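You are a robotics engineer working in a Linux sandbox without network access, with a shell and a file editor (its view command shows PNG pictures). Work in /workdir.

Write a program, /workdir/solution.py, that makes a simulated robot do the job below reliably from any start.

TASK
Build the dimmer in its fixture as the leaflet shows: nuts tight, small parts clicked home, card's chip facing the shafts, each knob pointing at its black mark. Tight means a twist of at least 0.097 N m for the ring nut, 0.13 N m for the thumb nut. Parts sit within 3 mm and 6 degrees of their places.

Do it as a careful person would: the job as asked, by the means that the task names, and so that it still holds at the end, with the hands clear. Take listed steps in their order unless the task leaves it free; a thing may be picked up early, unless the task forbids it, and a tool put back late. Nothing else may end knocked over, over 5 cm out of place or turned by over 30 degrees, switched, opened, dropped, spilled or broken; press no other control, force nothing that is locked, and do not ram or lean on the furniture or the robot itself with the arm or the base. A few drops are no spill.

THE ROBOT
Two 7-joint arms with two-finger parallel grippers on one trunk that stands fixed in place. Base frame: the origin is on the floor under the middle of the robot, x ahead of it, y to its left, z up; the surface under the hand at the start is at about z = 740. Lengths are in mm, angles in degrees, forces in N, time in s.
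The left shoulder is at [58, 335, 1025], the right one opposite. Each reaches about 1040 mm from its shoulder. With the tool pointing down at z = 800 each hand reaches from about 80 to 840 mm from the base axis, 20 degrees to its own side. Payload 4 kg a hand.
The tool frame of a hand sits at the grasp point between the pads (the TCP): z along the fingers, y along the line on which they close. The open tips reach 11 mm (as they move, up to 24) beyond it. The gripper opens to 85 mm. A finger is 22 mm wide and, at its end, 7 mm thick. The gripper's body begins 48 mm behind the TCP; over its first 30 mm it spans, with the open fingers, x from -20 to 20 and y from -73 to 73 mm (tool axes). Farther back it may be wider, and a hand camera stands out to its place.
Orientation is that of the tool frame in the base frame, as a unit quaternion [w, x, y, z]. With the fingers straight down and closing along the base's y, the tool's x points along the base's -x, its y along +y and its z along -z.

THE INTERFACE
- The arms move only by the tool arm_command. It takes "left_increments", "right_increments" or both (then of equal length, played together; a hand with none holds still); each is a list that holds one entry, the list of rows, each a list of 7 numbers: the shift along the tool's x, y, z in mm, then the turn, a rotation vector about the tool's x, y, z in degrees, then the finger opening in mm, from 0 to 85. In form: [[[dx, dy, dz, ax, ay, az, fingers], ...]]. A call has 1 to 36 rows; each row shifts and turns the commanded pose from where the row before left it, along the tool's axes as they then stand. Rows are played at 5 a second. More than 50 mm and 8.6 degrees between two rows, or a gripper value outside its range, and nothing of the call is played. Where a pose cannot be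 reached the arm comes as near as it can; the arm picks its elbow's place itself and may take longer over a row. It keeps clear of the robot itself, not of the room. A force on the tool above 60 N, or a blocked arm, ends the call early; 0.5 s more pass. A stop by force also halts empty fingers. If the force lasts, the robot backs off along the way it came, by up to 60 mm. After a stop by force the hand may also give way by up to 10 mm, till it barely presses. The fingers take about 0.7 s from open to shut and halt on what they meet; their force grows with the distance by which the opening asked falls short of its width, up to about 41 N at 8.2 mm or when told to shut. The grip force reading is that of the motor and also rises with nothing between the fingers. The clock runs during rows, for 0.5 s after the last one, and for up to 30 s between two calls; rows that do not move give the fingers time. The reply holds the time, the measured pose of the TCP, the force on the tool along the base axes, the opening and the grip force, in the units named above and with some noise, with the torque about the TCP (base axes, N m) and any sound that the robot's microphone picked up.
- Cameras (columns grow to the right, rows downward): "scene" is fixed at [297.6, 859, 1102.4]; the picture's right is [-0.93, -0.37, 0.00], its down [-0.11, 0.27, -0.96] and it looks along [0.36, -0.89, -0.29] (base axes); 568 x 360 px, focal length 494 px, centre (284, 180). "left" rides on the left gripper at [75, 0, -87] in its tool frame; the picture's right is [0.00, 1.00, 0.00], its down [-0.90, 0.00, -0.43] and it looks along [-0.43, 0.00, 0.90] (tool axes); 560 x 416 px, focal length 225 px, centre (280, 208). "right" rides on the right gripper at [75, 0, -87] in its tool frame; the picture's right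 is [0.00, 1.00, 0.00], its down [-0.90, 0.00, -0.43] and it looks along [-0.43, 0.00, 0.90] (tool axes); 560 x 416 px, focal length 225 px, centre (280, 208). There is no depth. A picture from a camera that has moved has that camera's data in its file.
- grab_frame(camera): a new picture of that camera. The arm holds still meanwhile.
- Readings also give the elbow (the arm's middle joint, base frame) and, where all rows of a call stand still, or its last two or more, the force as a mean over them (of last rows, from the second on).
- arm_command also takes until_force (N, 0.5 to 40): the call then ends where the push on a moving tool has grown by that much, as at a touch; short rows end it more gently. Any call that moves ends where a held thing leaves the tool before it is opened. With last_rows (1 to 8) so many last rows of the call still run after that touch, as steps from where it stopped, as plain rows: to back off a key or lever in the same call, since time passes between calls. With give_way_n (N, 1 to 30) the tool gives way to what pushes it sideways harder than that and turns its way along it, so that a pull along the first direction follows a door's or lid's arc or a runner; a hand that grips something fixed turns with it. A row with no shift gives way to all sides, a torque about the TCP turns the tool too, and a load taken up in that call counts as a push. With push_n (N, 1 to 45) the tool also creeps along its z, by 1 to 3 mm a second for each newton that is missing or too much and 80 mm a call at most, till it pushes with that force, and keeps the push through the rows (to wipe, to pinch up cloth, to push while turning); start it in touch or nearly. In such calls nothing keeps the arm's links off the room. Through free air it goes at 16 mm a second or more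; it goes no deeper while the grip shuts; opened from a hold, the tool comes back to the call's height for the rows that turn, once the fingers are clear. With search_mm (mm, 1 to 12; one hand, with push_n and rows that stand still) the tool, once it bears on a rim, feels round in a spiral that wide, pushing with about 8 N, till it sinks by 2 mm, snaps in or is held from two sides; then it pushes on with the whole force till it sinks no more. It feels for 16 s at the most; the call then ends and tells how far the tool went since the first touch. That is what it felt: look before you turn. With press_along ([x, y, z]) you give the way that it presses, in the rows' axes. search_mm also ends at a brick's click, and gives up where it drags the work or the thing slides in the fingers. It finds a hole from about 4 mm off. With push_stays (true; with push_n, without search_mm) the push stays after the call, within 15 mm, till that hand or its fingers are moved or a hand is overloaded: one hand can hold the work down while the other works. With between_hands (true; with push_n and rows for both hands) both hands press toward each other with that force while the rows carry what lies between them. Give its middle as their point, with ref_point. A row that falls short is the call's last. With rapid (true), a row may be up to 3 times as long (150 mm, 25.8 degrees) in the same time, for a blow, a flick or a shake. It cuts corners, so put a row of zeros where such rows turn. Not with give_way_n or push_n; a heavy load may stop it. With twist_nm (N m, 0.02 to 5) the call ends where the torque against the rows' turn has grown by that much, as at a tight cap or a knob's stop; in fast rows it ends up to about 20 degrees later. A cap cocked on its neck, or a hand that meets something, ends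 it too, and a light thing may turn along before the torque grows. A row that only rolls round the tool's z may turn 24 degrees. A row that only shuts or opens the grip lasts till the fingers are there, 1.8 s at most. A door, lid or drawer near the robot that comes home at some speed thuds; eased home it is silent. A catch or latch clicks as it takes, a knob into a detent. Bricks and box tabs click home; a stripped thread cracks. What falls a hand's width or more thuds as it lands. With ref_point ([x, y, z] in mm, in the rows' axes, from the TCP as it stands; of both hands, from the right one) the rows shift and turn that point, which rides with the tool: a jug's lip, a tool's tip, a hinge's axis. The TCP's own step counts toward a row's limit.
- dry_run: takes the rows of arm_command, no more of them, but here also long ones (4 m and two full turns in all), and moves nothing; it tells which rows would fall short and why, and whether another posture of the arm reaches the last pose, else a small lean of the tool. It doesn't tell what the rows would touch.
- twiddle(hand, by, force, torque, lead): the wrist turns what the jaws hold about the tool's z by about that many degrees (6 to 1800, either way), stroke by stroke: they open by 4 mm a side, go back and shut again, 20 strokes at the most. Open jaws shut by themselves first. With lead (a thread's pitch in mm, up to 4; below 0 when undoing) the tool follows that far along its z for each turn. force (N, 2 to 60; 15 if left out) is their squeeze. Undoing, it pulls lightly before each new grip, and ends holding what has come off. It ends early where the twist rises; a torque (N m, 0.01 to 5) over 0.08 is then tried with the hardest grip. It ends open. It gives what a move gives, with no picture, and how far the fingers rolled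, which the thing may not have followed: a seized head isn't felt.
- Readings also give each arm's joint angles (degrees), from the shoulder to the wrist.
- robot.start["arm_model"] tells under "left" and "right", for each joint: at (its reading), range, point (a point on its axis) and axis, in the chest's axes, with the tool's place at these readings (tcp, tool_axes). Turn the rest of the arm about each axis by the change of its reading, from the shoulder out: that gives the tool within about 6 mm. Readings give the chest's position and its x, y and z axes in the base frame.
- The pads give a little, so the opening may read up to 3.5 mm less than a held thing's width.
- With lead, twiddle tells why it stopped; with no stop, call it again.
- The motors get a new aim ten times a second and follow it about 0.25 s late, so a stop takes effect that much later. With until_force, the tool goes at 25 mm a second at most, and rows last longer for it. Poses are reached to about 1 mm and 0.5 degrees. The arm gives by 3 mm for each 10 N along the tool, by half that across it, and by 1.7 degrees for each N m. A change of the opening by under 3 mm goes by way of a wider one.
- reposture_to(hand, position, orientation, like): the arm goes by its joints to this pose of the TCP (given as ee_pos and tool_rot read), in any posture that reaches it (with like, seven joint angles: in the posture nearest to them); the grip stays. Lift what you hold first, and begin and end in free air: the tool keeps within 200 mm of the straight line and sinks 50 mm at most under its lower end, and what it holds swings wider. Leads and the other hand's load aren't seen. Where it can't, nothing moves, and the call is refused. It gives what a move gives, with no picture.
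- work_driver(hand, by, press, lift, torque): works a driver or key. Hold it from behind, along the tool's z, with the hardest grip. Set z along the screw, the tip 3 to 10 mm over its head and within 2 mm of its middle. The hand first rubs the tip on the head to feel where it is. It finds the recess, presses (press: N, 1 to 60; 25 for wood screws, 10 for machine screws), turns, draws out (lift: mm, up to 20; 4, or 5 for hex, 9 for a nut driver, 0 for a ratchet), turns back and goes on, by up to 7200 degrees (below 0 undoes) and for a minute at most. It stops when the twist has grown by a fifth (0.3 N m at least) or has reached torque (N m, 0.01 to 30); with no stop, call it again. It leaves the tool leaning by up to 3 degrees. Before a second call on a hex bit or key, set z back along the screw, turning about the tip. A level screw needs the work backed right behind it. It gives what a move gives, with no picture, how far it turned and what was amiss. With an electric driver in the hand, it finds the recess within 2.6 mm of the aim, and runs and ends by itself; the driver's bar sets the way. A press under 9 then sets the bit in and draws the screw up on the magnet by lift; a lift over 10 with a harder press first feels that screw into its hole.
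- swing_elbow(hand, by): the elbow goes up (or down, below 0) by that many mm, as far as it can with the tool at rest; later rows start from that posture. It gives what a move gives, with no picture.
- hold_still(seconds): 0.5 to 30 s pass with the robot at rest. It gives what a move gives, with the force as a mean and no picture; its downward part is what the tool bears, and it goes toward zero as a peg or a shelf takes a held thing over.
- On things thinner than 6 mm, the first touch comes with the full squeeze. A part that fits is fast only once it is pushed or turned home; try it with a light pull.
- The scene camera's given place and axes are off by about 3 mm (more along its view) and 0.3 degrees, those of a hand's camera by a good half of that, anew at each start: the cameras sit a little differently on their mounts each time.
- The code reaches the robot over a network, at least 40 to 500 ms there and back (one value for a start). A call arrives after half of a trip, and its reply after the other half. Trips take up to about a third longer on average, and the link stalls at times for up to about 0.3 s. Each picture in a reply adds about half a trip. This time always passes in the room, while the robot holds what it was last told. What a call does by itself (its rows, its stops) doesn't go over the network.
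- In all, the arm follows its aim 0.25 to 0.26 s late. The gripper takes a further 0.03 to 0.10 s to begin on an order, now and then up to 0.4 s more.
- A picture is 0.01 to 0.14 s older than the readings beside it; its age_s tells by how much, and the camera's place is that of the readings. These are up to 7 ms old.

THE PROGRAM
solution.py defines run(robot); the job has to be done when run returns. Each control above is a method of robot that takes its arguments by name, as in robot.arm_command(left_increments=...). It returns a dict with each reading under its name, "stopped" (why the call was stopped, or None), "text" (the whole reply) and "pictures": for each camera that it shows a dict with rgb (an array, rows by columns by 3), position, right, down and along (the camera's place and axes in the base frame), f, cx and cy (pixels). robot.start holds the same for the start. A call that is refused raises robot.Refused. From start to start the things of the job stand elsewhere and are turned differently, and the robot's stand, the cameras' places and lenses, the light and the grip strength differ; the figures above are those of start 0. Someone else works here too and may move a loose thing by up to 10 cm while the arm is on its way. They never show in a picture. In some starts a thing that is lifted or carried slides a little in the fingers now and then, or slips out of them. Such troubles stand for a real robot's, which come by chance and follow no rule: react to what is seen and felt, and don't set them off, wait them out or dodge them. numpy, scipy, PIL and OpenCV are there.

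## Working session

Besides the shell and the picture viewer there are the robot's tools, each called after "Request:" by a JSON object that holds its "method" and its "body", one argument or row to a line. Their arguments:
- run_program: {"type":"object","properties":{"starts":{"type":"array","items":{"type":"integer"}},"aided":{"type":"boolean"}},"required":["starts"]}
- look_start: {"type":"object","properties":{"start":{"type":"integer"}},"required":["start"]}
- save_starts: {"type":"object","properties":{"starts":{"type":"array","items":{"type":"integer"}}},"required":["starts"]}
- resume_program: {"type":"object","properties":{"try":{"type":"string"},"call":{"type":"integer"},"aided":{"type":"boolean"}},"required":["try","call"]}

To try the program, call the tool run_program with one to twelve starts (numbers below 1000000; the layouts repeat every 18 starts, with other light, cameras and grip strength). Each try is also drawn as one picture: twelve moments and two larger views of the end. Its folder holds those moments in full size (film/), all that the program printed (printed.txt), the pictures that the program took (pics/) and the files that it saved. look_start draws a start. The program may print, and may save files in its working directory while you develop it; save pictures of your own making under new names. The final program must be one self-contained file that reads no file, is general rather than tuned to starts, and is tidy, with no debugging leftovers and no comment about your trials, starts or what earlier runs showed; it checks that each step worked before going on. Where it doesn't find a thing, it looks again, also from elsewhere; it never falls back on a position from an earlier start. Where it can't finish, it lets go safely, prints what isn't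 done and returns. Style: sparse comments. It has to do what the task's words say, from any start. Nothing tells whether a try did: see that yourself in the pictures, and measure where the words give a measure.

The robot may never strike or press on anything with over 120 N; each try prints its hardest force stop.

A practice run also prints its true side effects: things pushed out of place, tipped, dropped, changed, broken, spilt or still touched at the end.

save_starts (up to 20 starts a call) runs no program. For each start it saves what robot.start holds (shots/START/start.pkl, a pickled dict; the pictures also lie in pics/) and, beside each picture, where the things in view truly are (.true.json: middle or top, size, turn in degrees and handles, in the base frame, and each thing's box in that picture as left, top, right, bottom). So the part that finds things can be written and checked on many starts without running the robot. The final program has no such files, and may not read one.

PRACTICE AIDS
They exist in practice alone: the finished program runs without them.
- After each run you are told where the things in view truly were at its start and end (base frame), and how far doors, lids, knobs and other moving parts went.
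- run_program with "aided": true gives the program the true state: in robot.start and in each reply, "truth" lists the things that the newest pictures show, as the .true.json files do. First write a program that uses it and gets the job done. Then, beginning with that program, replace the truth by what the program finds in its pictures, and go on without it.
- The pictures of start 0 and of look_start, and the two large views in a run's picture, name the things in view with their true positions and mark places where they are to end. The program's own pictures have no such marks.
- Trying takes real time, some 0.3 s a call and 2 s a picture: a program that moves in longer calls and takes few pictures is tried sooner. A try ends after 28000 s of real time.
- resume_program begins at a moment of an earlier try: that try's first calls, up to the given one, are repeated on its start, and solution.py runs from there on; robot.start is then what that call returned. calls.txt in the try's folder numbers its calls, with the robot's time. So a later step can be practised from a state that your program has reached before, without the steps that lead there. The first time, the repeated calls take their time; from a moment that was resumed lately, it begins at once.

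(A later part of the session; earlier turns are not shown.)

View /workdir/v/all0.png

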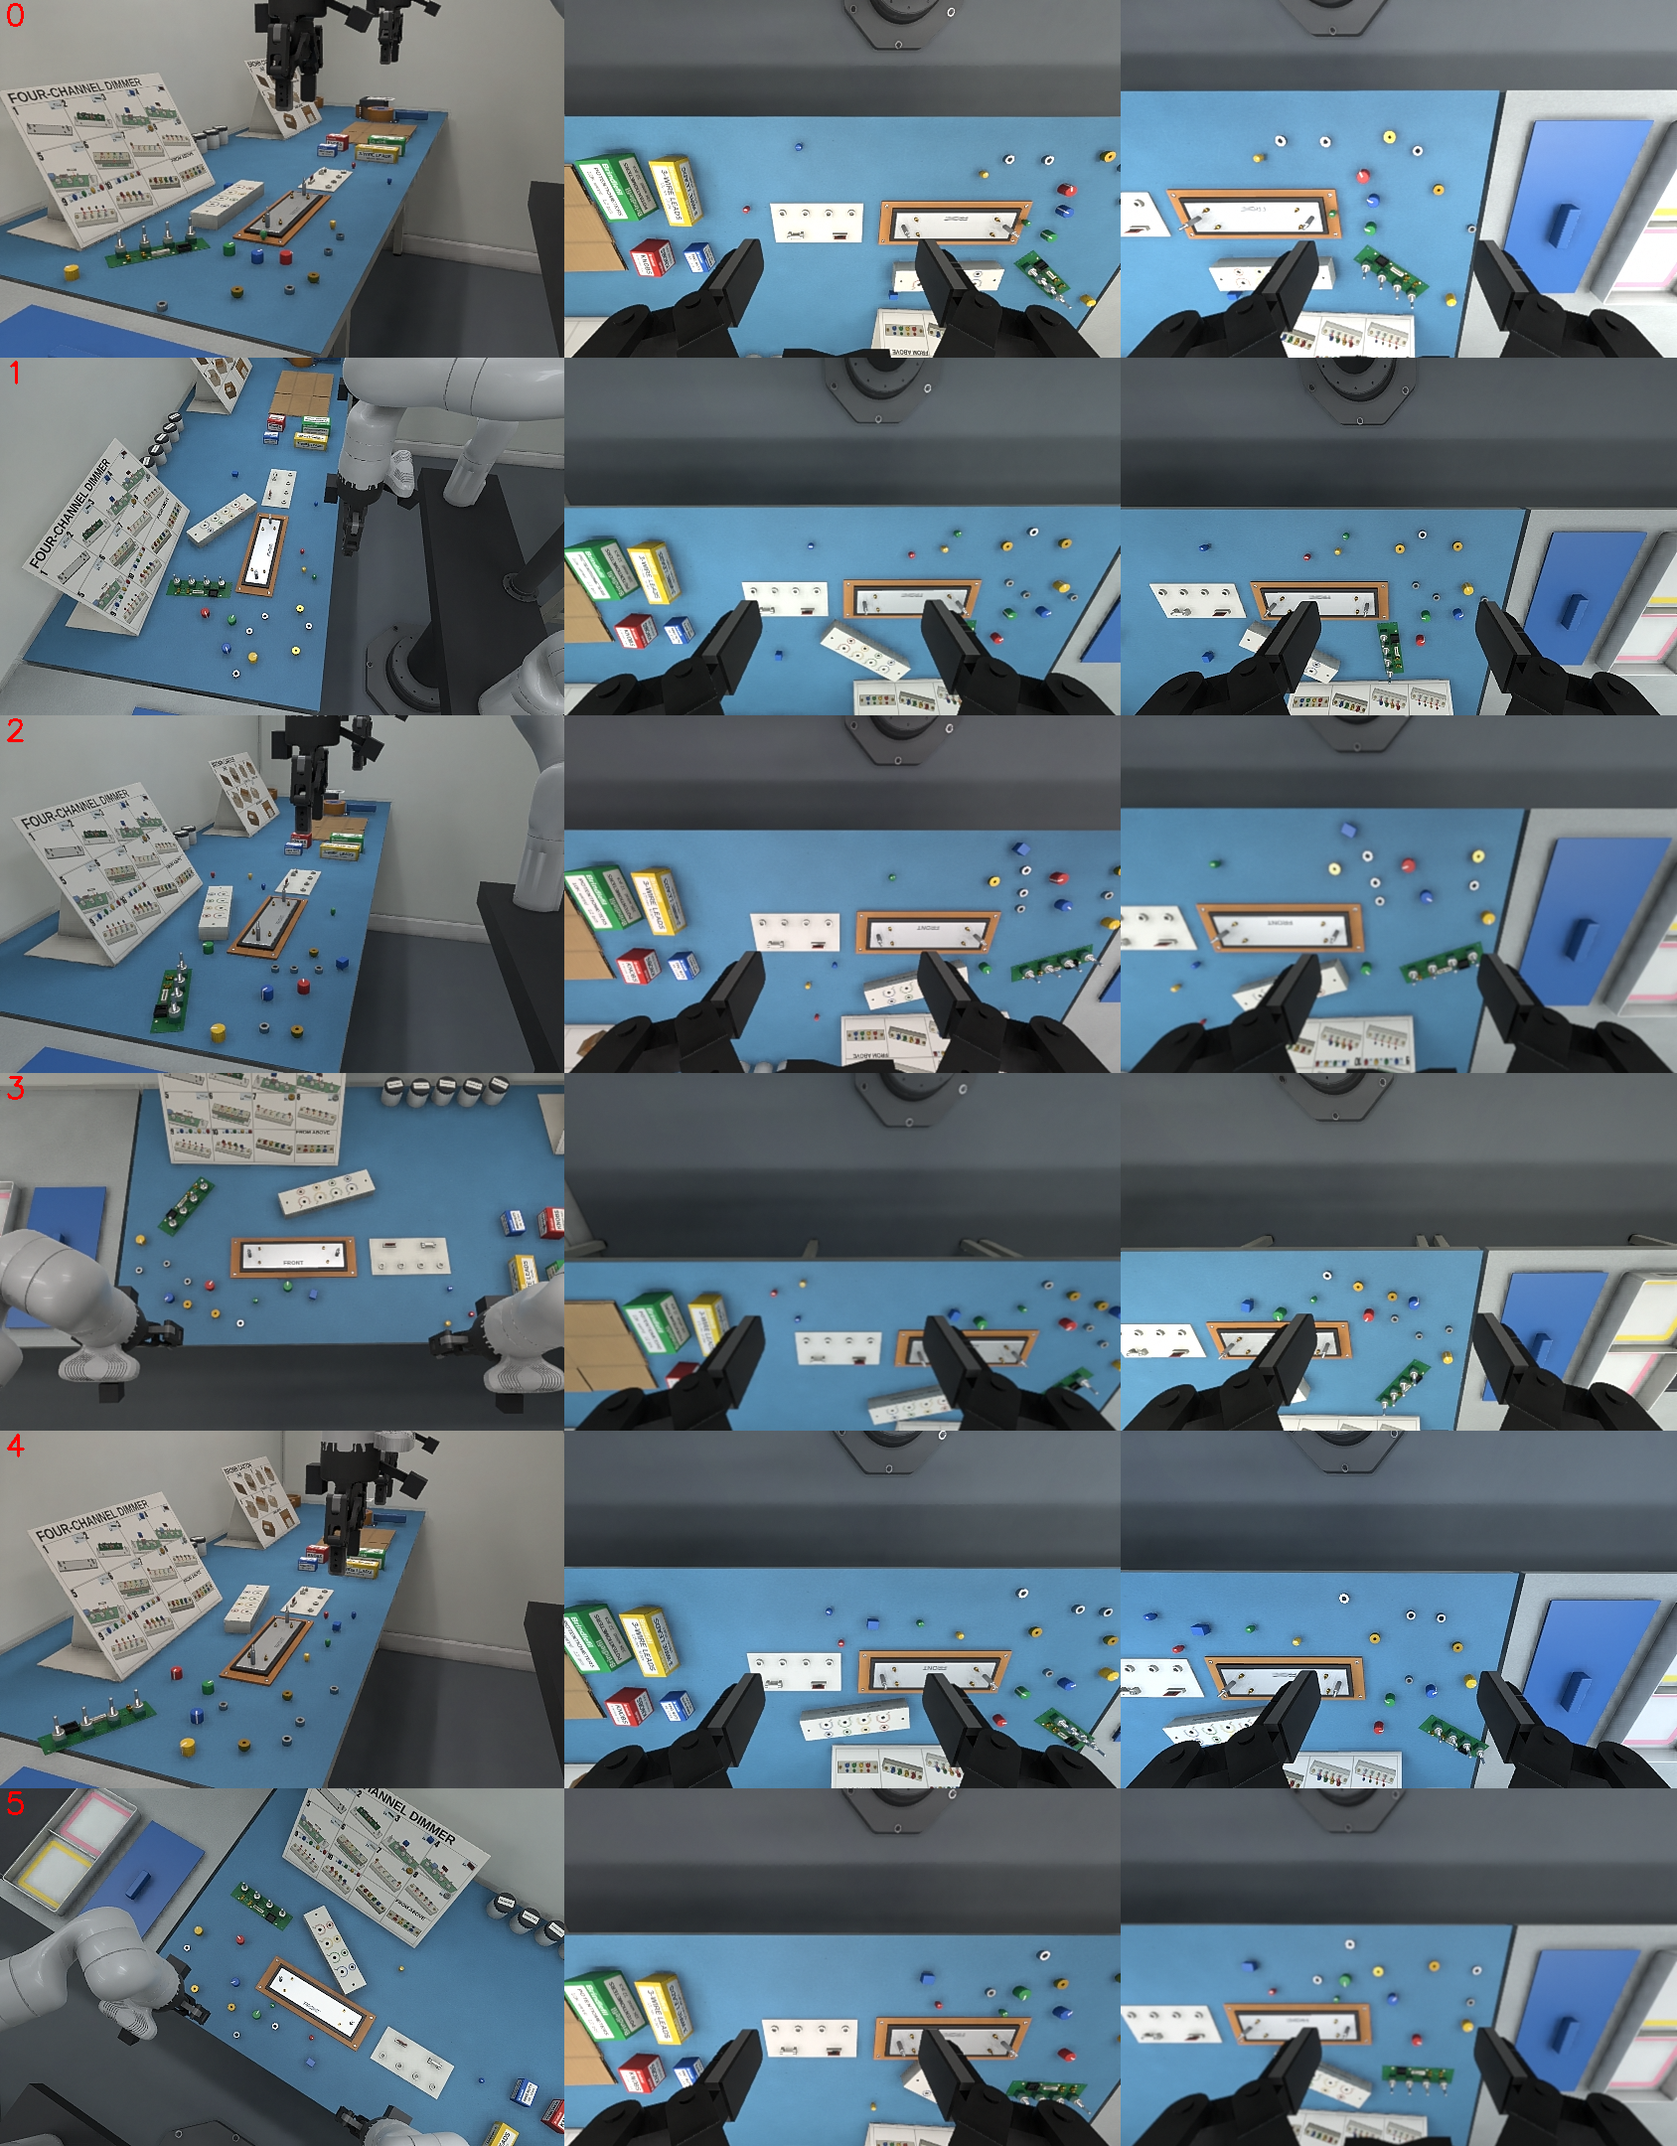

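View /workdir/v/all1.png

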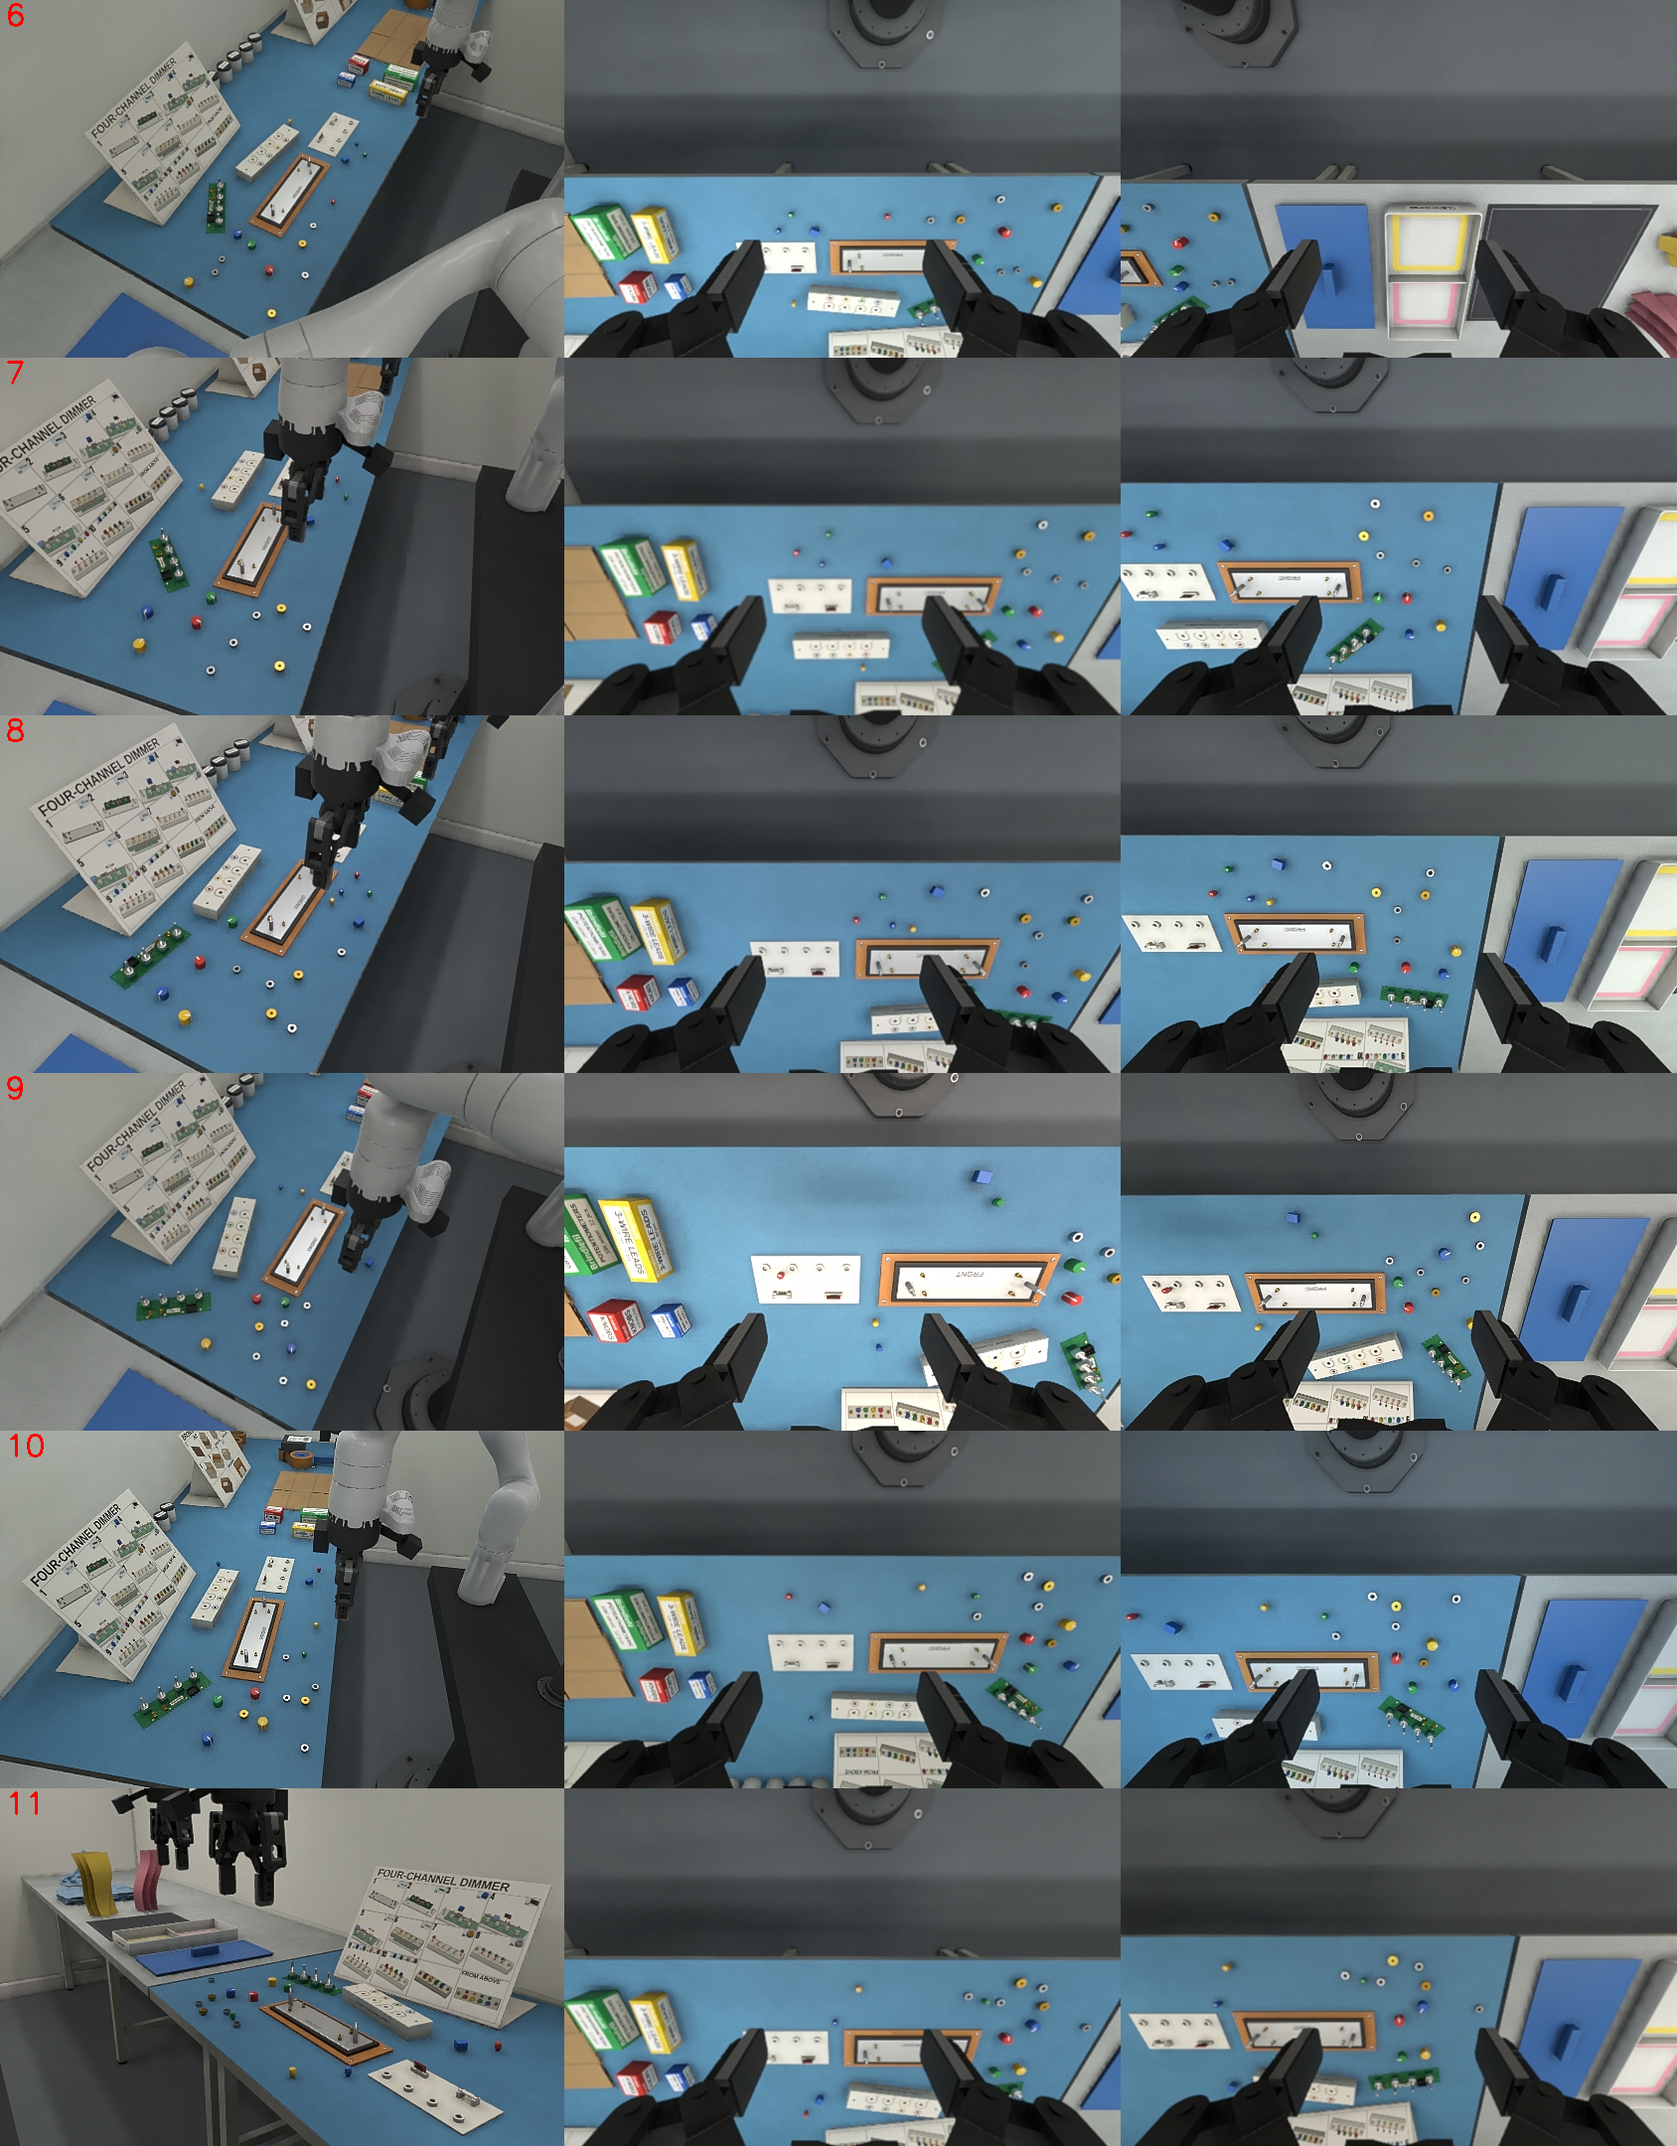

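View /workdir/v/all2.png

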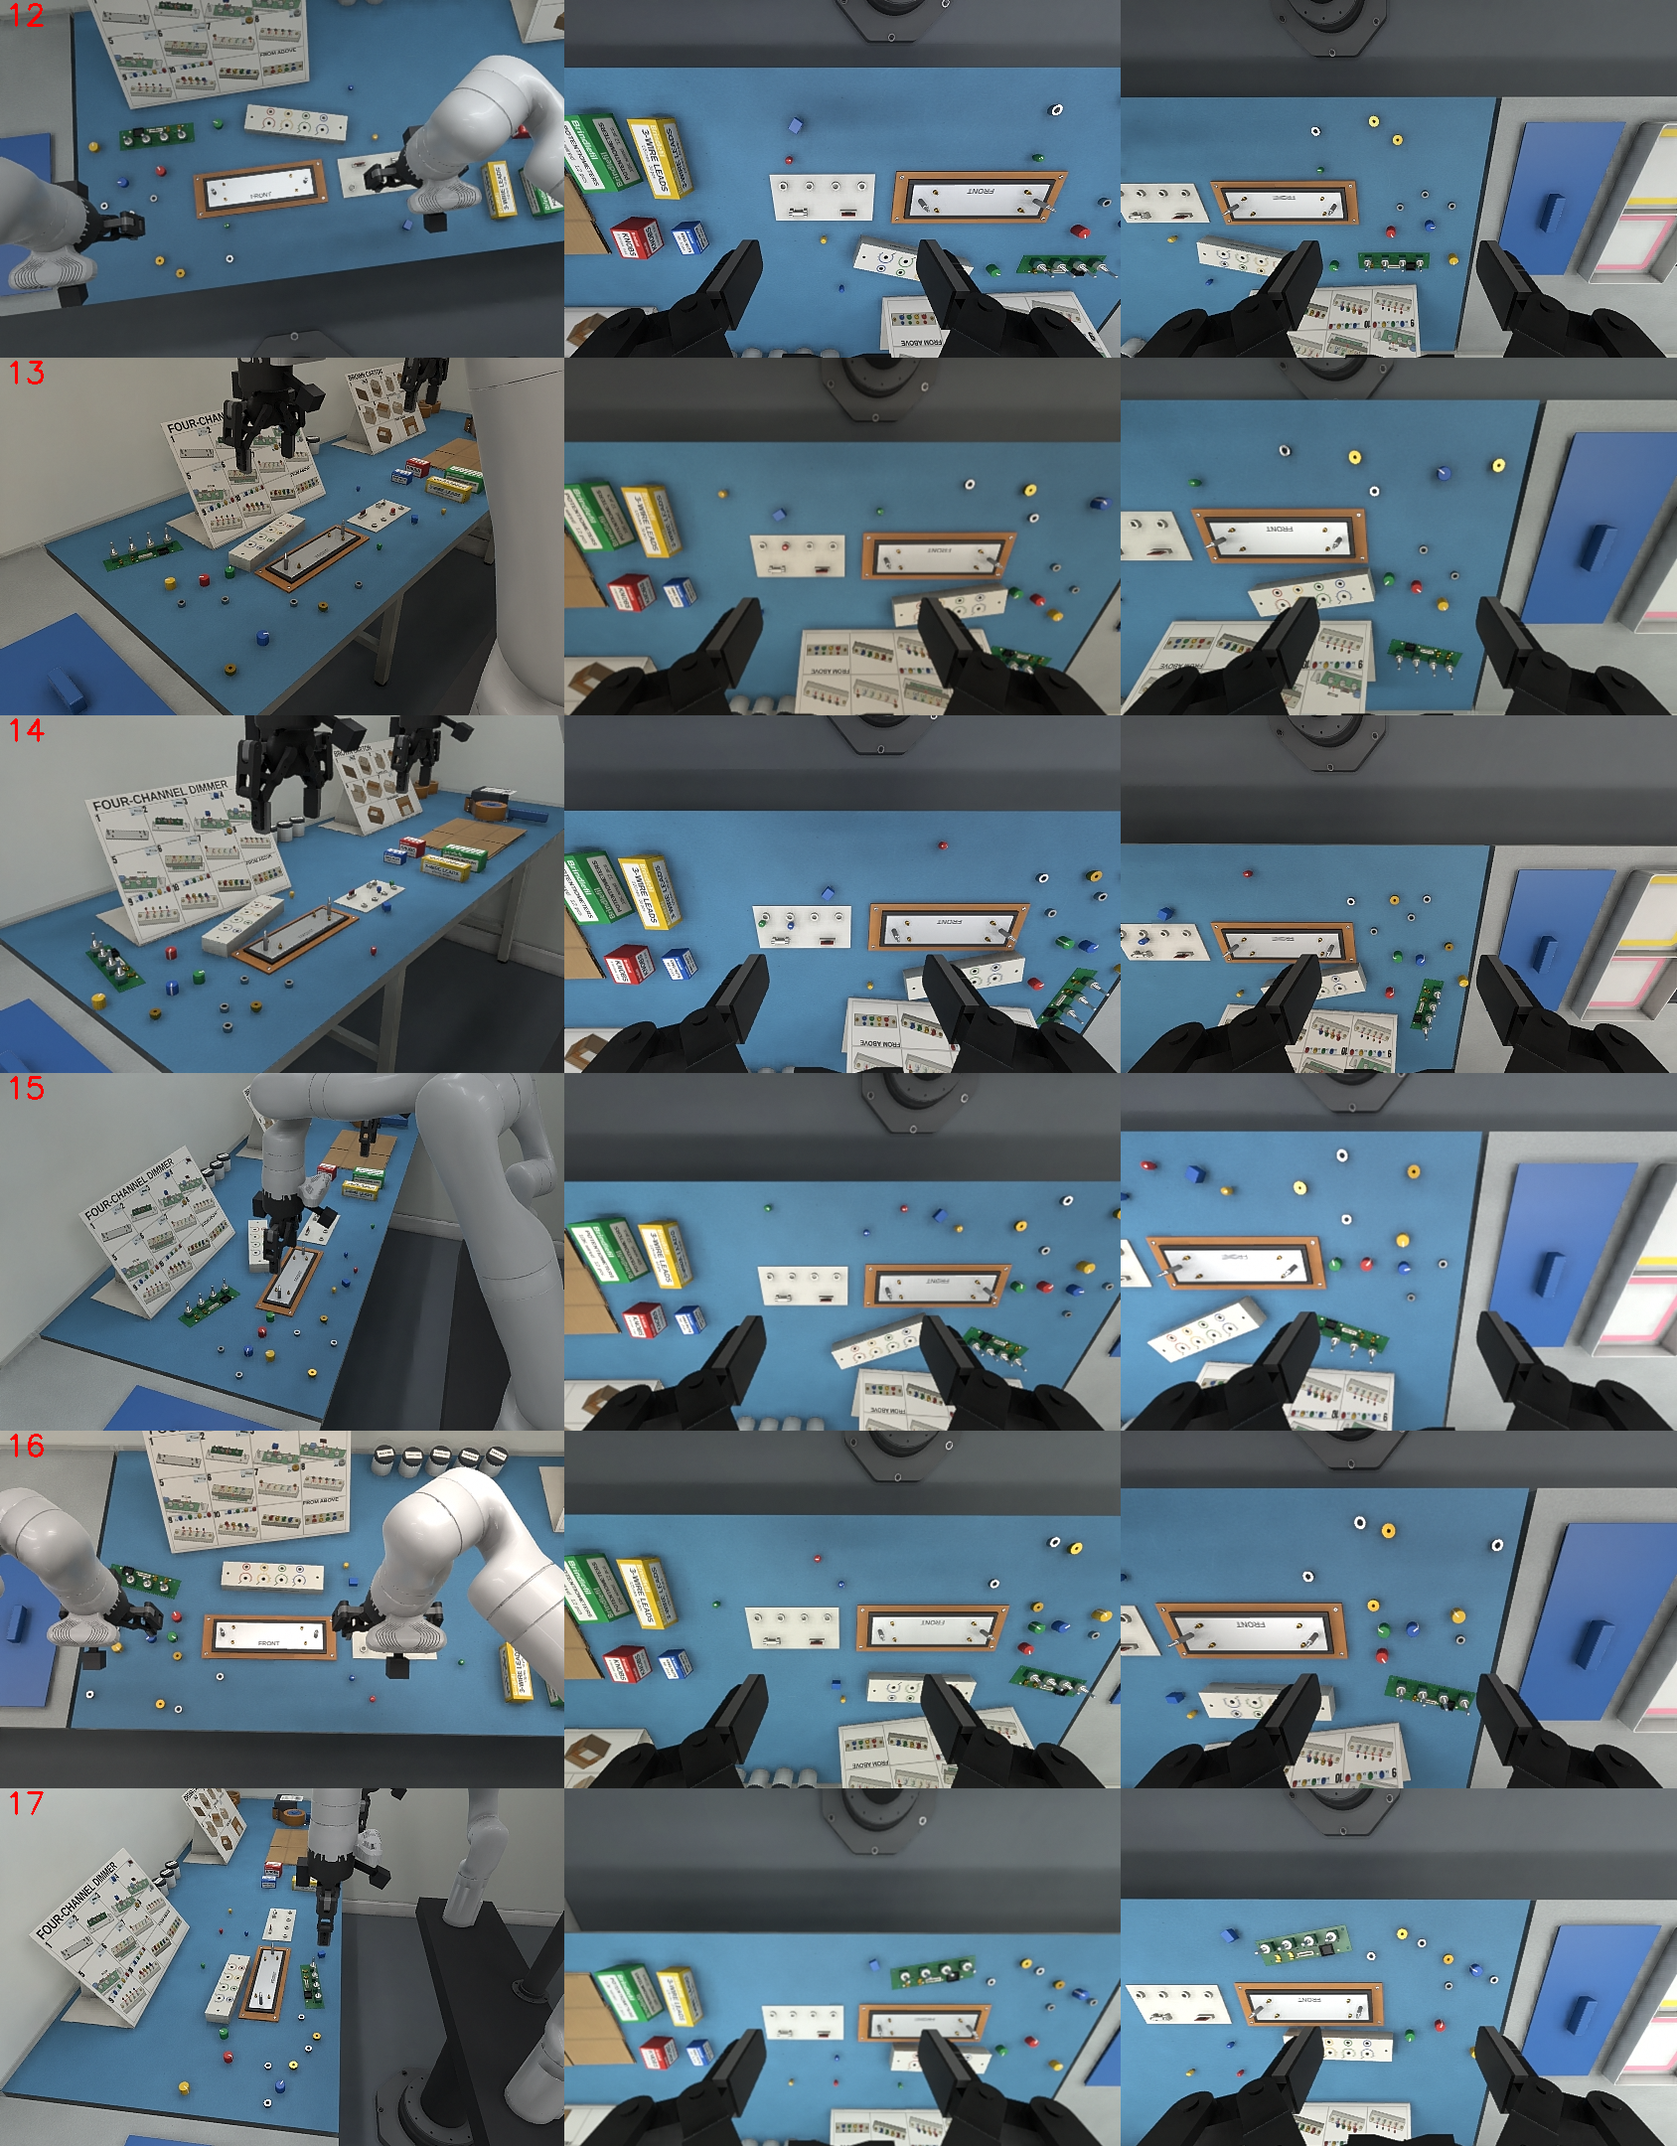

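```bash
cd /workdir; cat > solution.py <<'E'
import numpy as np, cv2, time, os, sys
from scipy.spatial.transform import Rotation as Rot
def q2R(q): return Rot.from_quat([q[1],q[2],q[3],q[0]]).as_matrix()
def down(yaw=0,pitch=0):
    return Rot.from_euler('z',yaw,degrees=True).as_matrix()@Rot.from_euler('y',-pitch,degrees=True).as_matrix()@np.diag([-1.,1,-1])
def run(robot):
    print(os.getcwd(), os.listdir('.'), sys.version, [a for a in dir(robot) if not a.startswith('_')])
    print(os.path.exists('/workdir/solution.py'), os.cpu_count())
    st={'r':robot.start}
    def go(h,p,R,w=85):
        r=st['r']; p0=np.array(r[h+'_ee_pos']); R0=q2R(r[h+'_tool_rot'])
        rv=Rot.from_matrix(R0.T@R).as_rotvec(degrees=True); d=np.array(p)-p0
        n=int(max(1,np.ceil(np.linalg.norm(d)/40),np.ceil(np.linalg.norm(rv)/8)))
        rows=[];Rc=R0
        for i in range(n):
            rows.append([*(Rc.T@d/n),*(rv/n),w]); Rc=Rc@Rot.from_rotvec(rv/n,degrees=True).as_matrix()
        t=time.time()
        r=robot.arm_command(**{h+'_increments':[rows]}); st['r']=r
        print('go',p,'->',r[h+'_ee_pos'],Rot.from_matrix(R.T@q2R(r[h+'_tool_rot'])).as_rotvec(degrees=True).round(2),r['t'],r['stopped'],list(r['pictures']),round(time.time()-t,2),r[h+'_joint angles'])
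        return r
    def pic(h):
        t=time.time(); r=robot.grab_frame(camera=h); print('pic',time.time()-t, list(r.keys())); return r
    r=go('left',[700,100,1000],down(0,20)); print(r['text'])
    r=pic('left'); print(r['text'])
    go('left',[840,140,950],down(0,30),85); pic('left')
    go('left',[840,20,950],down(0,30),85); pic('left')
    go('left',[830,140,880],down(0,30),85); pic('left')
    go('left',[830,20,880],down(0,30),85); pic('left')
    go('left',[790,231,860],down(0,0),85); pic('left')
    go('left',[800,231,830],down(-41,0),85); pic('left')
    go('left',[790,0,830],down(0,0),85); pic('left')
    go('left',[680,0,860],down(0,0),85); pic('left')
    go('left',[620,200,800],down(0,0),85); pic('left')
    go('left',[520,240,800],down(0,0),85); pic('left')
    go('right',[670,-280,810],down(0,0),85); pic('right')
    go('right',[664,-325,790],down(0,0),30); pic('right')
    go('right',[664,-235,790],down(0,0),0); pic('right')
E
```

```text
(no output)
```

Request:
{"method": "run_program", "body": {
  "starts": [0],
  "aided": true
}}

```text
start 0: the program ran to its end; ended at 31 s after 28 calls; force stops 0; side effects: none; picture: runs/002_start0/film.png
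truly, at the start (base frame, mm): dimmer board middle [781.0, 231.0, 764.0], turned 49.0 degrees; dimmer cover middle [766.0, -4.0, 755.0], turned 91.0 degrees; blue relay middle [829.0, -111.0, 749.0], turned 87.0 degrees; red driver card middle [664.0, -235.0, 753.0], turned -90.0 degrees; ceramic fuse middle [664.0, -325.0, 755.0], turned -90.0 degrees; ring nut middle [669.0, 379.0, 744.0], turned -116.0 degrees; red knob middle [565.0, 186.0, 749.0], turned -22.0 degrees; red lamp lens middle [605.0, -415.0, 749.0], turned -179.0 degrees; ring nut middle [525.0, 273.0, 744.0], turned -61.0 degrees; yellow knob middle [848.0, 357.0, 749.0], turned 140.0 degrees; yellow lamp lens middle [535.0, 22.0, 749.0], turned -60.0 degrees; ring nut middle [510.0, 131.0, 744.0], turned -62.0 degrees; green knob middle [666.0, 192.0, 749.0], turned 24.0 degrees; green lamp lens middle [631.0, 128.0, 755.0], turned 157.0 degrees; ring nut middle [509.0, 62.0, 744.0], turned -36.0 degrees; blue knob middle [610.0, 200.0, 749.0], turned 20.0 degrees
truly, at the end (base frame, mm): dimmer board middle [781.0, 231.0, 764.0], turned 49.0 degrees; dimmer cover middle [766.0, -4.0, 755.0], turned 91.0 degrees; blue relay middle [829.0, -111.0, 749.0], turned 87.0 degrees; red driver card middle [664.0, -235.0, 753.0], turned -90.0 degrees; ceramic fuse middle [664.0, -325.0, 755.0], turned -90.0 degrees; ring nut middle [669.0, 379.0, 744.0], turned -116.0 degrees; red knob middle [565.0, 186.0, 749.0], turned -22.0 degrees; ring nut middle [525.0, 273.0, 744.0], turned -61.0 degrees; yellow knob middle [848.0, 357.0, 749.0], turned 140.0 degrees; yellow lamp lens middle [535.0, 22.0, 749.0], turned -60.0 degrees; ring nut middle [510.0, 131.0, 744.0], turned -62.0 degrees; green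 knob middle [666.0, 192.0, 749.0], turned 24.0 degrees; green lamp lens middle [631.0, 128.0, 755.0], turned 157.0 degrees; ring nut middle [509.0, 62.0, 744.0], turned -36.0 degrees; blue knob middle [610.0, 200.0, 749.0], turned 20.0 degrees; blue lamp lens middle [487.0, -304.0, 749.0], turned 173.0 degrees
58.6, -32.9, 42.0, 43.6, 58.9, 146.7]
pic 1.966552734375 ['stopped', 'text', 'taken', 'truth', 'pictures']
go [840, 20, 950] -> [838.9, 19.0, 948.4] [-0.08 -0.13  0.14] 5.9 None [] 1.27 [22.0, 67.5, -29.8, 20.6, 44.1, 69.1, 145.6]
pic 1.4420228004455566 ['stopped', 'text', 'taken', 'truth', 'pictures']
go [830, 140, 880] -> [830.0, 140.4, 879.1] [ 0.03 -0.02  0.11] 8.3 None [] 1.82 [5.7, 59.8, -30.4, 53.7, 47.5, 47.9, 138.7]
pic 1.2500007152557373 ['stopped', 'text', 'taken', 'truth', 'pictures']
go [830, 20, 880] -> [828.3, 20.0, 882.5] [ 0.   -0.13  0.  ] 10.8 None [] 1.8 [19.4, 66.5, -28.6, 36.0, 46.7, 57.9, 136.7]
pic 1.2265825271606445 ['stopped', 'text', 'taken', 'truth', 'pictures']
go [790, 231, 860] -> [793.4, 199.3, 859.0] [ 0.34 -4.47 -0.11] 13.7 None [] 2.54 [9.4, 77.8, -34.3, 4.2, 34.5, 94.1, 168.2]
pic 1.4786396026611328 ['stopped', 'text', 'taken', 'truth', 'pictures']
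go [800, 231, 830] -> [793.0, 204.6, 854.8] [ -1.25  -4.   -34.33] 15.8 None [] 1.83 [9.3, 79.0, -37.3, 2.3, 37.3, 95.2, 175.9]
pic 1.2428936958312988 ['stopped', 'text', 'taken', 'truth', 'pictures']
go [790, 0, 830] -> [791.2, 191.9, 852.4] [ 0.23 -4.13  5.96] 18.0 None [] 2.04 [10.5, 79.2, -32.5, 1.8, 32.8, 95.2, 174.6]
pic 1.2174391746520996 ['stopped', 'text', 'taken', 'truth', 'pictures']
go [680, 0, 860] -> [677.3, 0.4, 863.1] [-0.23 -0.34  0.23] 20.3 None [] 1.76 [22.2, 68.7, -31.2, 26.8, 29.2, 87.8, 144.4]
pic 1.4407479763031006 ['stopped', 'text', 'taken', 'truth', 'pictures']
go [620, 200, 800] -> [622.7, 199.7, 798.5] [ 0.23  0.46 -0.34] 23.2 None [] 1.94 [-4.1, 55.8, -34.2, 74.3, 32.1, 59.9, 145.2]
pic 1.2238116264343262 ['stopped', 'text', 'taken', 'truth', 'pictures']
go [520, 240, 800] -> [519.3, 239.2, 800.6] [-0.11  0.    0.34] 24.8 None [] 1.22 [-10.7, 45.0, -34.7, 99.7, 33.9, 46.3, 139.9]
pic 1.2420549392700195 ['stopped', 'text', 'taken', 'truth', 'pictures']
go [670, -280, 810] -> [670.6, -279.9, 811.7] [-0.11  0.11  0.  ] 27.2 None [] 1.87 [-15.8, 63.3, -50.1, 64.4, 46.3, 71.2, 148.9]
pic 1.407928228378296 ['stopped', 'text', 'taken', 'truth', 'pictures']
go [664, -325, 790] -> [663.4, -325.0, 788.0] [ 0.   -0.11  0.  ] 28.6 None [] 1.04 [-21.0, 64.5, -50.3, 68.1, 48.5, 68.0, 150.6]
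pic 1.3491339683532715 ['stopped', 'text', 'taken', 'truth', 'pictures']
go [664, -235, 790] -> [665.9, -236.8, 792.0] [ 0.11 -0.11  0.11] 30.9 None [] 1.92 [-11.6, 64.6, -49.3, 65.4, 47.3, 69.0, 143.9]
pic 1.2648675441741943 ['stopped', 'text', 'taken', 'truth', 'pictures']
```

```bash
cd /workdir; ls runs/* runs/002_start0/pics; head -c 3500 runs/002_start0/printed.txt; cat runs/002_start0/calls.txt | head -8
```

```text
runs/002_start0:
calls.txt
film
film.png
pics
printed.txt
solution.py

runs/002_start0/pics:
000_left.json
000_left.png
000_right.json
000_right.png
000_scene.json
000_scene.png
002_left.json
002_left.png
004_left.json
004_left.png
007_left.json
007_left.png
009_left.json
009_left.png
011_left.json
011_left.png
014_left.json
014_left.png
016_left.json
016_left.png
018_left.json
018_left.png
021_left.json
021_left.png
023_left.json
023_left.png
025_left.json
025_left.png
028_right.json
028_right.png
030_right.json
030_right.png
032_right.json
032_right.png
/workdir/runs/002_start0 ['.link', 'solution.py', 'printed.txt', 'pics'] 3.13.15 (main, Aug  5 2026, 12:25:43) [GCC 15.3.0] ['Refused', 'start']
True 2
go [700, 100, 1000] -> [700.1, 101.9, 1000.0] [ 0.09 -0.15 -0.13] 2.6 None [] 2.07 [7.1, 44.7, -36.7, 59.2, 38.3, 67.5, 138.3]
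t: 2.6
left_ee_pos: [700.1, 101.9, 1000.0]
left_tool_rot: [0.175, -0.001, 0.985, -0.001]
left_force: [-0.2, -0.4, 0.5]
left_wrist_torque: [-0.03, 0.01, 0.0]
left_width: 85.2
left_grasp_force: 0.0
left_joint angles: [7.1, 44.7, -36.7, 59.2, 38.3, 67.5, 138.3]
left_elbow: [354.2, 300.0, 1328.2]
right_ee_pos: [491.6, -232.0, 1045.8]
right_tool_rot: [0.001, 0.001, 1.0, 0.0]
right_force: [0.1, -0.1, 0.1]
right_wrist_torque: [0.0, 0.01, 0.01]
right_width: 85.4
right_grasp_force: 0.0
right_joint angles: [-26.3, 32.3, -66.2, 82.3, 29.5, 84.2, 140.5]
right_elbow: [253.3, -436.1, 1380.1]
left joints allow a turn about the tool's z of: [40.0, -350.0]
chest position: [0.1, -0.0, 1024.8]
chest axes: [[1.0, 0.0, 0.0], [0.0, 1.0, 0.0], [0.0, 0.0, 1.0]]
pic 1.2699904441833496 ['stopped', 'text', 'taken', 'truth', 'pictures']
taken
go [840, 140, 950] -> [841.9, 139.2, 951.5] [0.03 0.34 0.11] 4.2 None [] 1.26 [6.9, 58.6, -32.9, 42.0, 43.6, 58.9, 146.7]
pic 1.966552734375 ['stopped', 'text', 'taken', 'truth', 'pictures']
go [840, 20, 950] -> [838.9, 19.0, 948.4] [-0.08 -0.13  0.14] 5.9 None [] 1.27 [22.0, 67.5, -29.8, 20.6, 44.1, 69.1, 145.6]
pic 1.4420228004455566 ['stopped', 'text', 'taken', 'truth', 'pictures']
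go [830, 140, 880] -> [830.0, 140.4, 879.1] [ 0.03 -0.02  0.11] 8.3 None [] 1.82 [5.7, 59.8, -30.4, 53.7, 47.5, 47.9, 138.7]
pic 1.2500007152557373 ['stopped', 'text', 'taken', 'truth', 'pictures']
go [830, 20, 880] -> [828.3, 20.0, 882.5] [ 0.   -0.13  0.  ] 10.8 None [] 1.8 [19.4, 66.5, -28.6, 36.0, 46.7, 57.9, 136.7]
pic 1.2265825271606445 ['stopped', 'text', 'taken', 'truth', 'pictures']
go [790, 231, 860] -> [793.4, 199.3, 859.0] [ 0.34 -4.47 -0.11] 13.7 None [] 2.54 [9.4, 77.8, -34.3, 4.2, 34.5, 94.1, 168.2]
pic 1.4786396026611328 ['stopped', 'text', 'taken', 'truth', 'pictures']
go [800, 231, 830] -> [793.0, 204.6, 854.8] [ -1.25  -4.   -34.33] 15.8 None [] 1.83 [9.3, 79.0, -37.3, 2.3, 37.3, 95.2, 175.9]
pic 1.2428936958312988 ['stopped', 'text', 'taken', 'truth', 'pictures']
go [790, 0, 830] -> [791.2, 191.9, 852.4] [ 0.23 -4.13  5.96] 18.0 None [] 2.04 [10.5, 79.2, -32.5, 1.8, 32.8, 95.2, 174.6]
pic 1.2174391746520996 ['stopped', 'text', 'taken', 'truth', 'pictures']
go [680, 0, 860] -> [677.3, 0.4, 863.1] [-0.23 -0.34  0.23] 20.3 None [] 1.76 [22.2, 68.7, -31.2, 26.8, 29.2, 87.8, 144.4]
pic 1.4407479763031006 ['stopped', 'text', 'taken', 'truth', 'pictures']
go [620, 200, 800] -> [622.7, 199.7, 798.5] [ 0.23  0.46 -0.34] 23.2 None [] 1.94 [-4.1, 55.8, -34.2, 74.3, 32.1, 59.9, 145.2]
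pic 1.2238116264343262 ['stopped', 'text', 'taken', 'truth', 'pictures']
go [520, 240, 800] -> [519.3, 239.2, 800.6] [-0.11  0.    0.34] 24.8 None [] 1.22 [-10.7, 45.0, -34.7, 99.7, 33.9, 46.3, 139.9]
pic 1.2420549392700195 ['stopped', 'text', 'taken', 'truth', 'pictures']
go [670, -280, 810] -> [670.6, -279.9, 811.7] [-0.11  0.11  0.  ] 27.2 None [] 1.87 [-15.8, 63.3, -50.1, 64.4, 46.3, 71.2, 148.9]
pic 1.407928228378296 ['stopped', 'text', 'taken', 'truth', 'pictures']
go [664, -325, 790] -> [663.4, -325.0, 788.0] [ 0.   -0.11  0.  ] 28.6 None [] 1.04 [-21.0, 64.5, -50.3, 68.1, 48.5, 68.0, 150.6]
pic 1.3491339683532715 ['stopped', 'text', 'taken', 'truth', 'pictures']
go [664, -2351 2.6 s arm_command
2 2.7 s grab_frame
3 4.2 s arm_command
4 4.4 s grab_frame
5 5.9 s arm_command
6 6.0 s grab_frame
7 8.3 s arm_command
8 8.5 s grab_frame
```

```bash
cd /workdir; cat > mont.py <<'E'
import sys,cv2,numpy as np
def mont(files,out,cols=2,scale=1.5,rot=True,crop=None):
    ims=[]
    for f in files:
        im=cv2.imread(f) if isinstance(f,str) else f
        if crop: im=im[crop[1]:crop[3],crop[0]:crop[2]]
        if rot: im=im[::-1,::-1]
        im=cv2.resize(im,None,fx=scale,fy=scale,interpolation=cv2.INTER_CUBIC)
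        if isinstance(f,str): cv2.putText(im,f.split('/')[-1][:-4],(3,14),0,0.5,(0,0,255),1)
        ims.append(im)
    H=max(i.shape[0] for i in ims);W=max(i.shape[1] for i in ims)
    ims=[cv2.copyMakeBorder(i,0,H-i.shape[0],0,W-i.shape[1],0) for i in ims]
    while len(ims)%cols: ims.append(ims[0]*0)
    cv2.imwrite(out,np.vstack([np.hstack(ims[i:i+cols]) for i in range(0,len(ims),cols)]))
E
python3 -c "
from mont import *
P='runs/002_start0/pics/'
mont([P+f+'_left.png' for f in ['004','007','009','011']],'v/a.png')
import pickle
for s in range(18):
    d=pickle.load(open(f'shots/{s}/start.pkl','rb')); print(s,d['chest position'],d['left_ee_pos'],d['right_ee_pos'],d['left_joint angles'],d['right_joint angles'],d['pictures']['left']['f'],d['pictures']['right']['f'])
"
```

```text
0 [0.1, -0.0, 1024.8] [526.8, 242.2, 1015.7] [491.5, -232.1, 1045.8] [-16.7, 30.8, -45.3, 80.2, 21.9, 78.0, 150.9] [-26.3, 32.3, -66.2, 82.3, 29.5, 84.2, 140.5] 224.9 224.9
1 [0.1, -0.0, 1024.7] [432.0, 157.5, 1065.4] [431.9, -157.3, 1068.8] [-1.4, 17.3, -35.6, 85.9, 10.1, 80.1, 145.3] [-6.0, 18.5, -42.7, 85.2, 12.6, 81.2, 142.8] 224.9 224.9
2 [-0.1, -0.1, 1024.8] [521.7, 151.5, 1026.2] [490.1, -234.9, 1067.3] [1.4, 30.1, -33.4, 74.9, 16.4, 79.5, 145.8] [-25.8, 30.2, -64.4, 79.4, 27.0, 86.8, 143.2] 224.9 224.9
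3 [0.0, 0.0, 1024.8] [489.4, 236.3, 1033.3] [471.7, -270.4, 1030.5] [-15.1, 23.7, -40.6, 85.0, 15.6, 77.0, 153.4] [-38.1, 37.6, -81.2, 89.3, 37.2, 85.2, 135.6] 224.9 224.9
4 [0.1, 0.1, 1024.6] [504.6, 201.8, 1012.1] [510.2, -186.7, 1031.2] [-15.7, 31.5, -52.3, 83.1, 25.0, 77.6, 142.1] [-10.6, 30.3, -47.2, 78.5, 22.1, 80.5, 143.7] 224.9 224.9
5 [0.1, 0.1, 1024.8] [508.2, 192.6, 1049.0] [497.1, -219.5, 1016.1] [-8.5, 27.7, -41.9, 76.9, 18.2, 82.2, 147.5] [-20.3, 30.9, -56.1, 84.8, 26.0, 78.0, 142.5] 224.9 224.9
6 [0.2, 0.0, 1024.9] [425.1, 632.6, 1044.0] [425.3, -175.5, 1084.8] [-26.7, 23.5, 20.3, 78.1, -8.1, 79.9, -133.1] [-11.0, 16.6, -45.6, 85.0, 11.9, 83.3, 145.2] 224.9 224.9
7 [0.0, 0.1, 1024.8] [474.8, 264.2, 1067.3] [431.6, -158.8, 1077.5] [-26.7, 22.7, -52.8, 83.5, 18.1, 82.6, 153.8] [-7.0, 18.5, -44.2, 84.0, 12.8, 82.7, 142.7] 224.9 224.9
8 [0.2, 0.1, 1024.8] [478.9, 256.8, 1081.9] [439.9, -133.7, 1045.6] [-22.3, 21.7, -47.8, 80.2, 16.0, 85.0, 155.2] [0.7, 21.0, -38.1, 85.5, 13.0, 78.0, 140.4] 224.9 224.9
9 [-0.1, 0.0, 1024.9] [429.9, 162.4, 1075.6] [497.6, -218.3, 1002.1] [-4.4, 17.0, -38.9, 84.9, 10.7, 81.8, 145.2] [-21.0, 32.7, -57.9, 86.4, 28.0, 76.6, 140.6] 224.9 224.9
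10 [-0.1, 0.0, 1024.8] [442.1, 126.4, 1050.9] [474.0, -266.0, 1081.2] [3.4, 21.1, -35.6, 83.8, 12.3, 79.0, 140.5] [-35.2, 30.8, -74.3, 81.2, 29.5, 89.6, 143.1] 224.9 224.9
11 [-0.1, -0.0, 1024.9] [489.4, 236.1, 1051.0] [447.2, -107.0, 1047.7] [-12.4, 22.0, -36.2, 82.7, 12.9, 79.4, 155.9] [8.1, 22.6, -32.4, 81.7, 12.1, 79.2, 139.2] 224.9 224.9
12 [0.1, -0.1, 1024.7] [470.6, 271.4, 1080.8] [505.9, -197.7, 1021.5] [-30.3, 23.0, -57.5, 82.2, 19.4, 85.3, 153.3] [-15.4, 31.8, -53.4, 81.3, 25.5, 79.5, 141.5] 224.9 224.9
13 [0.1, 0.1, 1024.8] [486.9, 241.4, 1034.9] [436.2, -146.0, 1062.3] [-5.8, 20.3, -24.7, 85.8, 8.6, 75.8, 160.3] [-2.8, 19.5, -40.5, 84.7, 12.7, 80.3, 141.7] 224.9 224.9
14 [0.1, -0.1, 1024.6] [466.1, 279.4, 1067.6] [520.7, -154.8, 1034.8] [-33.6, 23.5, -60.3, 85.2, 20.4, 83.0, 152.9] [-2.5, 31.2, -40.4, 73.9, 19.7, 81.8, 143.5] 224.9 224.9
15 [0.1, -0.2, 1024.7] [516.3, 169.4, 1030.0] [452.6, -301.2, 1068.7] [3.3, 27.2, -26.0, 76.8, 11.8, 78.6, 150.9] [-46.0, 33.9, -85.4, 87.6, 33.7, 89.4, 141.1] 224.9 224.9
16 [0.1, 0.0, 1024.8] [515.1, 173.5, 993.0] [491.0, -233.4, 1065.8] [-4.5, 30.9, -38.3, 81.9, 19.4, 73.8, 144.8] [-25.3, 30.1, -63.7, 79.5, 26.8, 86.5, 143.2] 224.9 224.9
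17 [0.0, 0.0, 1025.0] [498.4, 216.3, 1058.8] [437.2, -142.2, 1088.5] [-10.4, 24.3, -38.7, 78.7, 15.1, 82.1, 152.2] [2.0, 18.2, -34.5, 80.2, 10.2, 84.7, 143.9] 224.9 224.9
```

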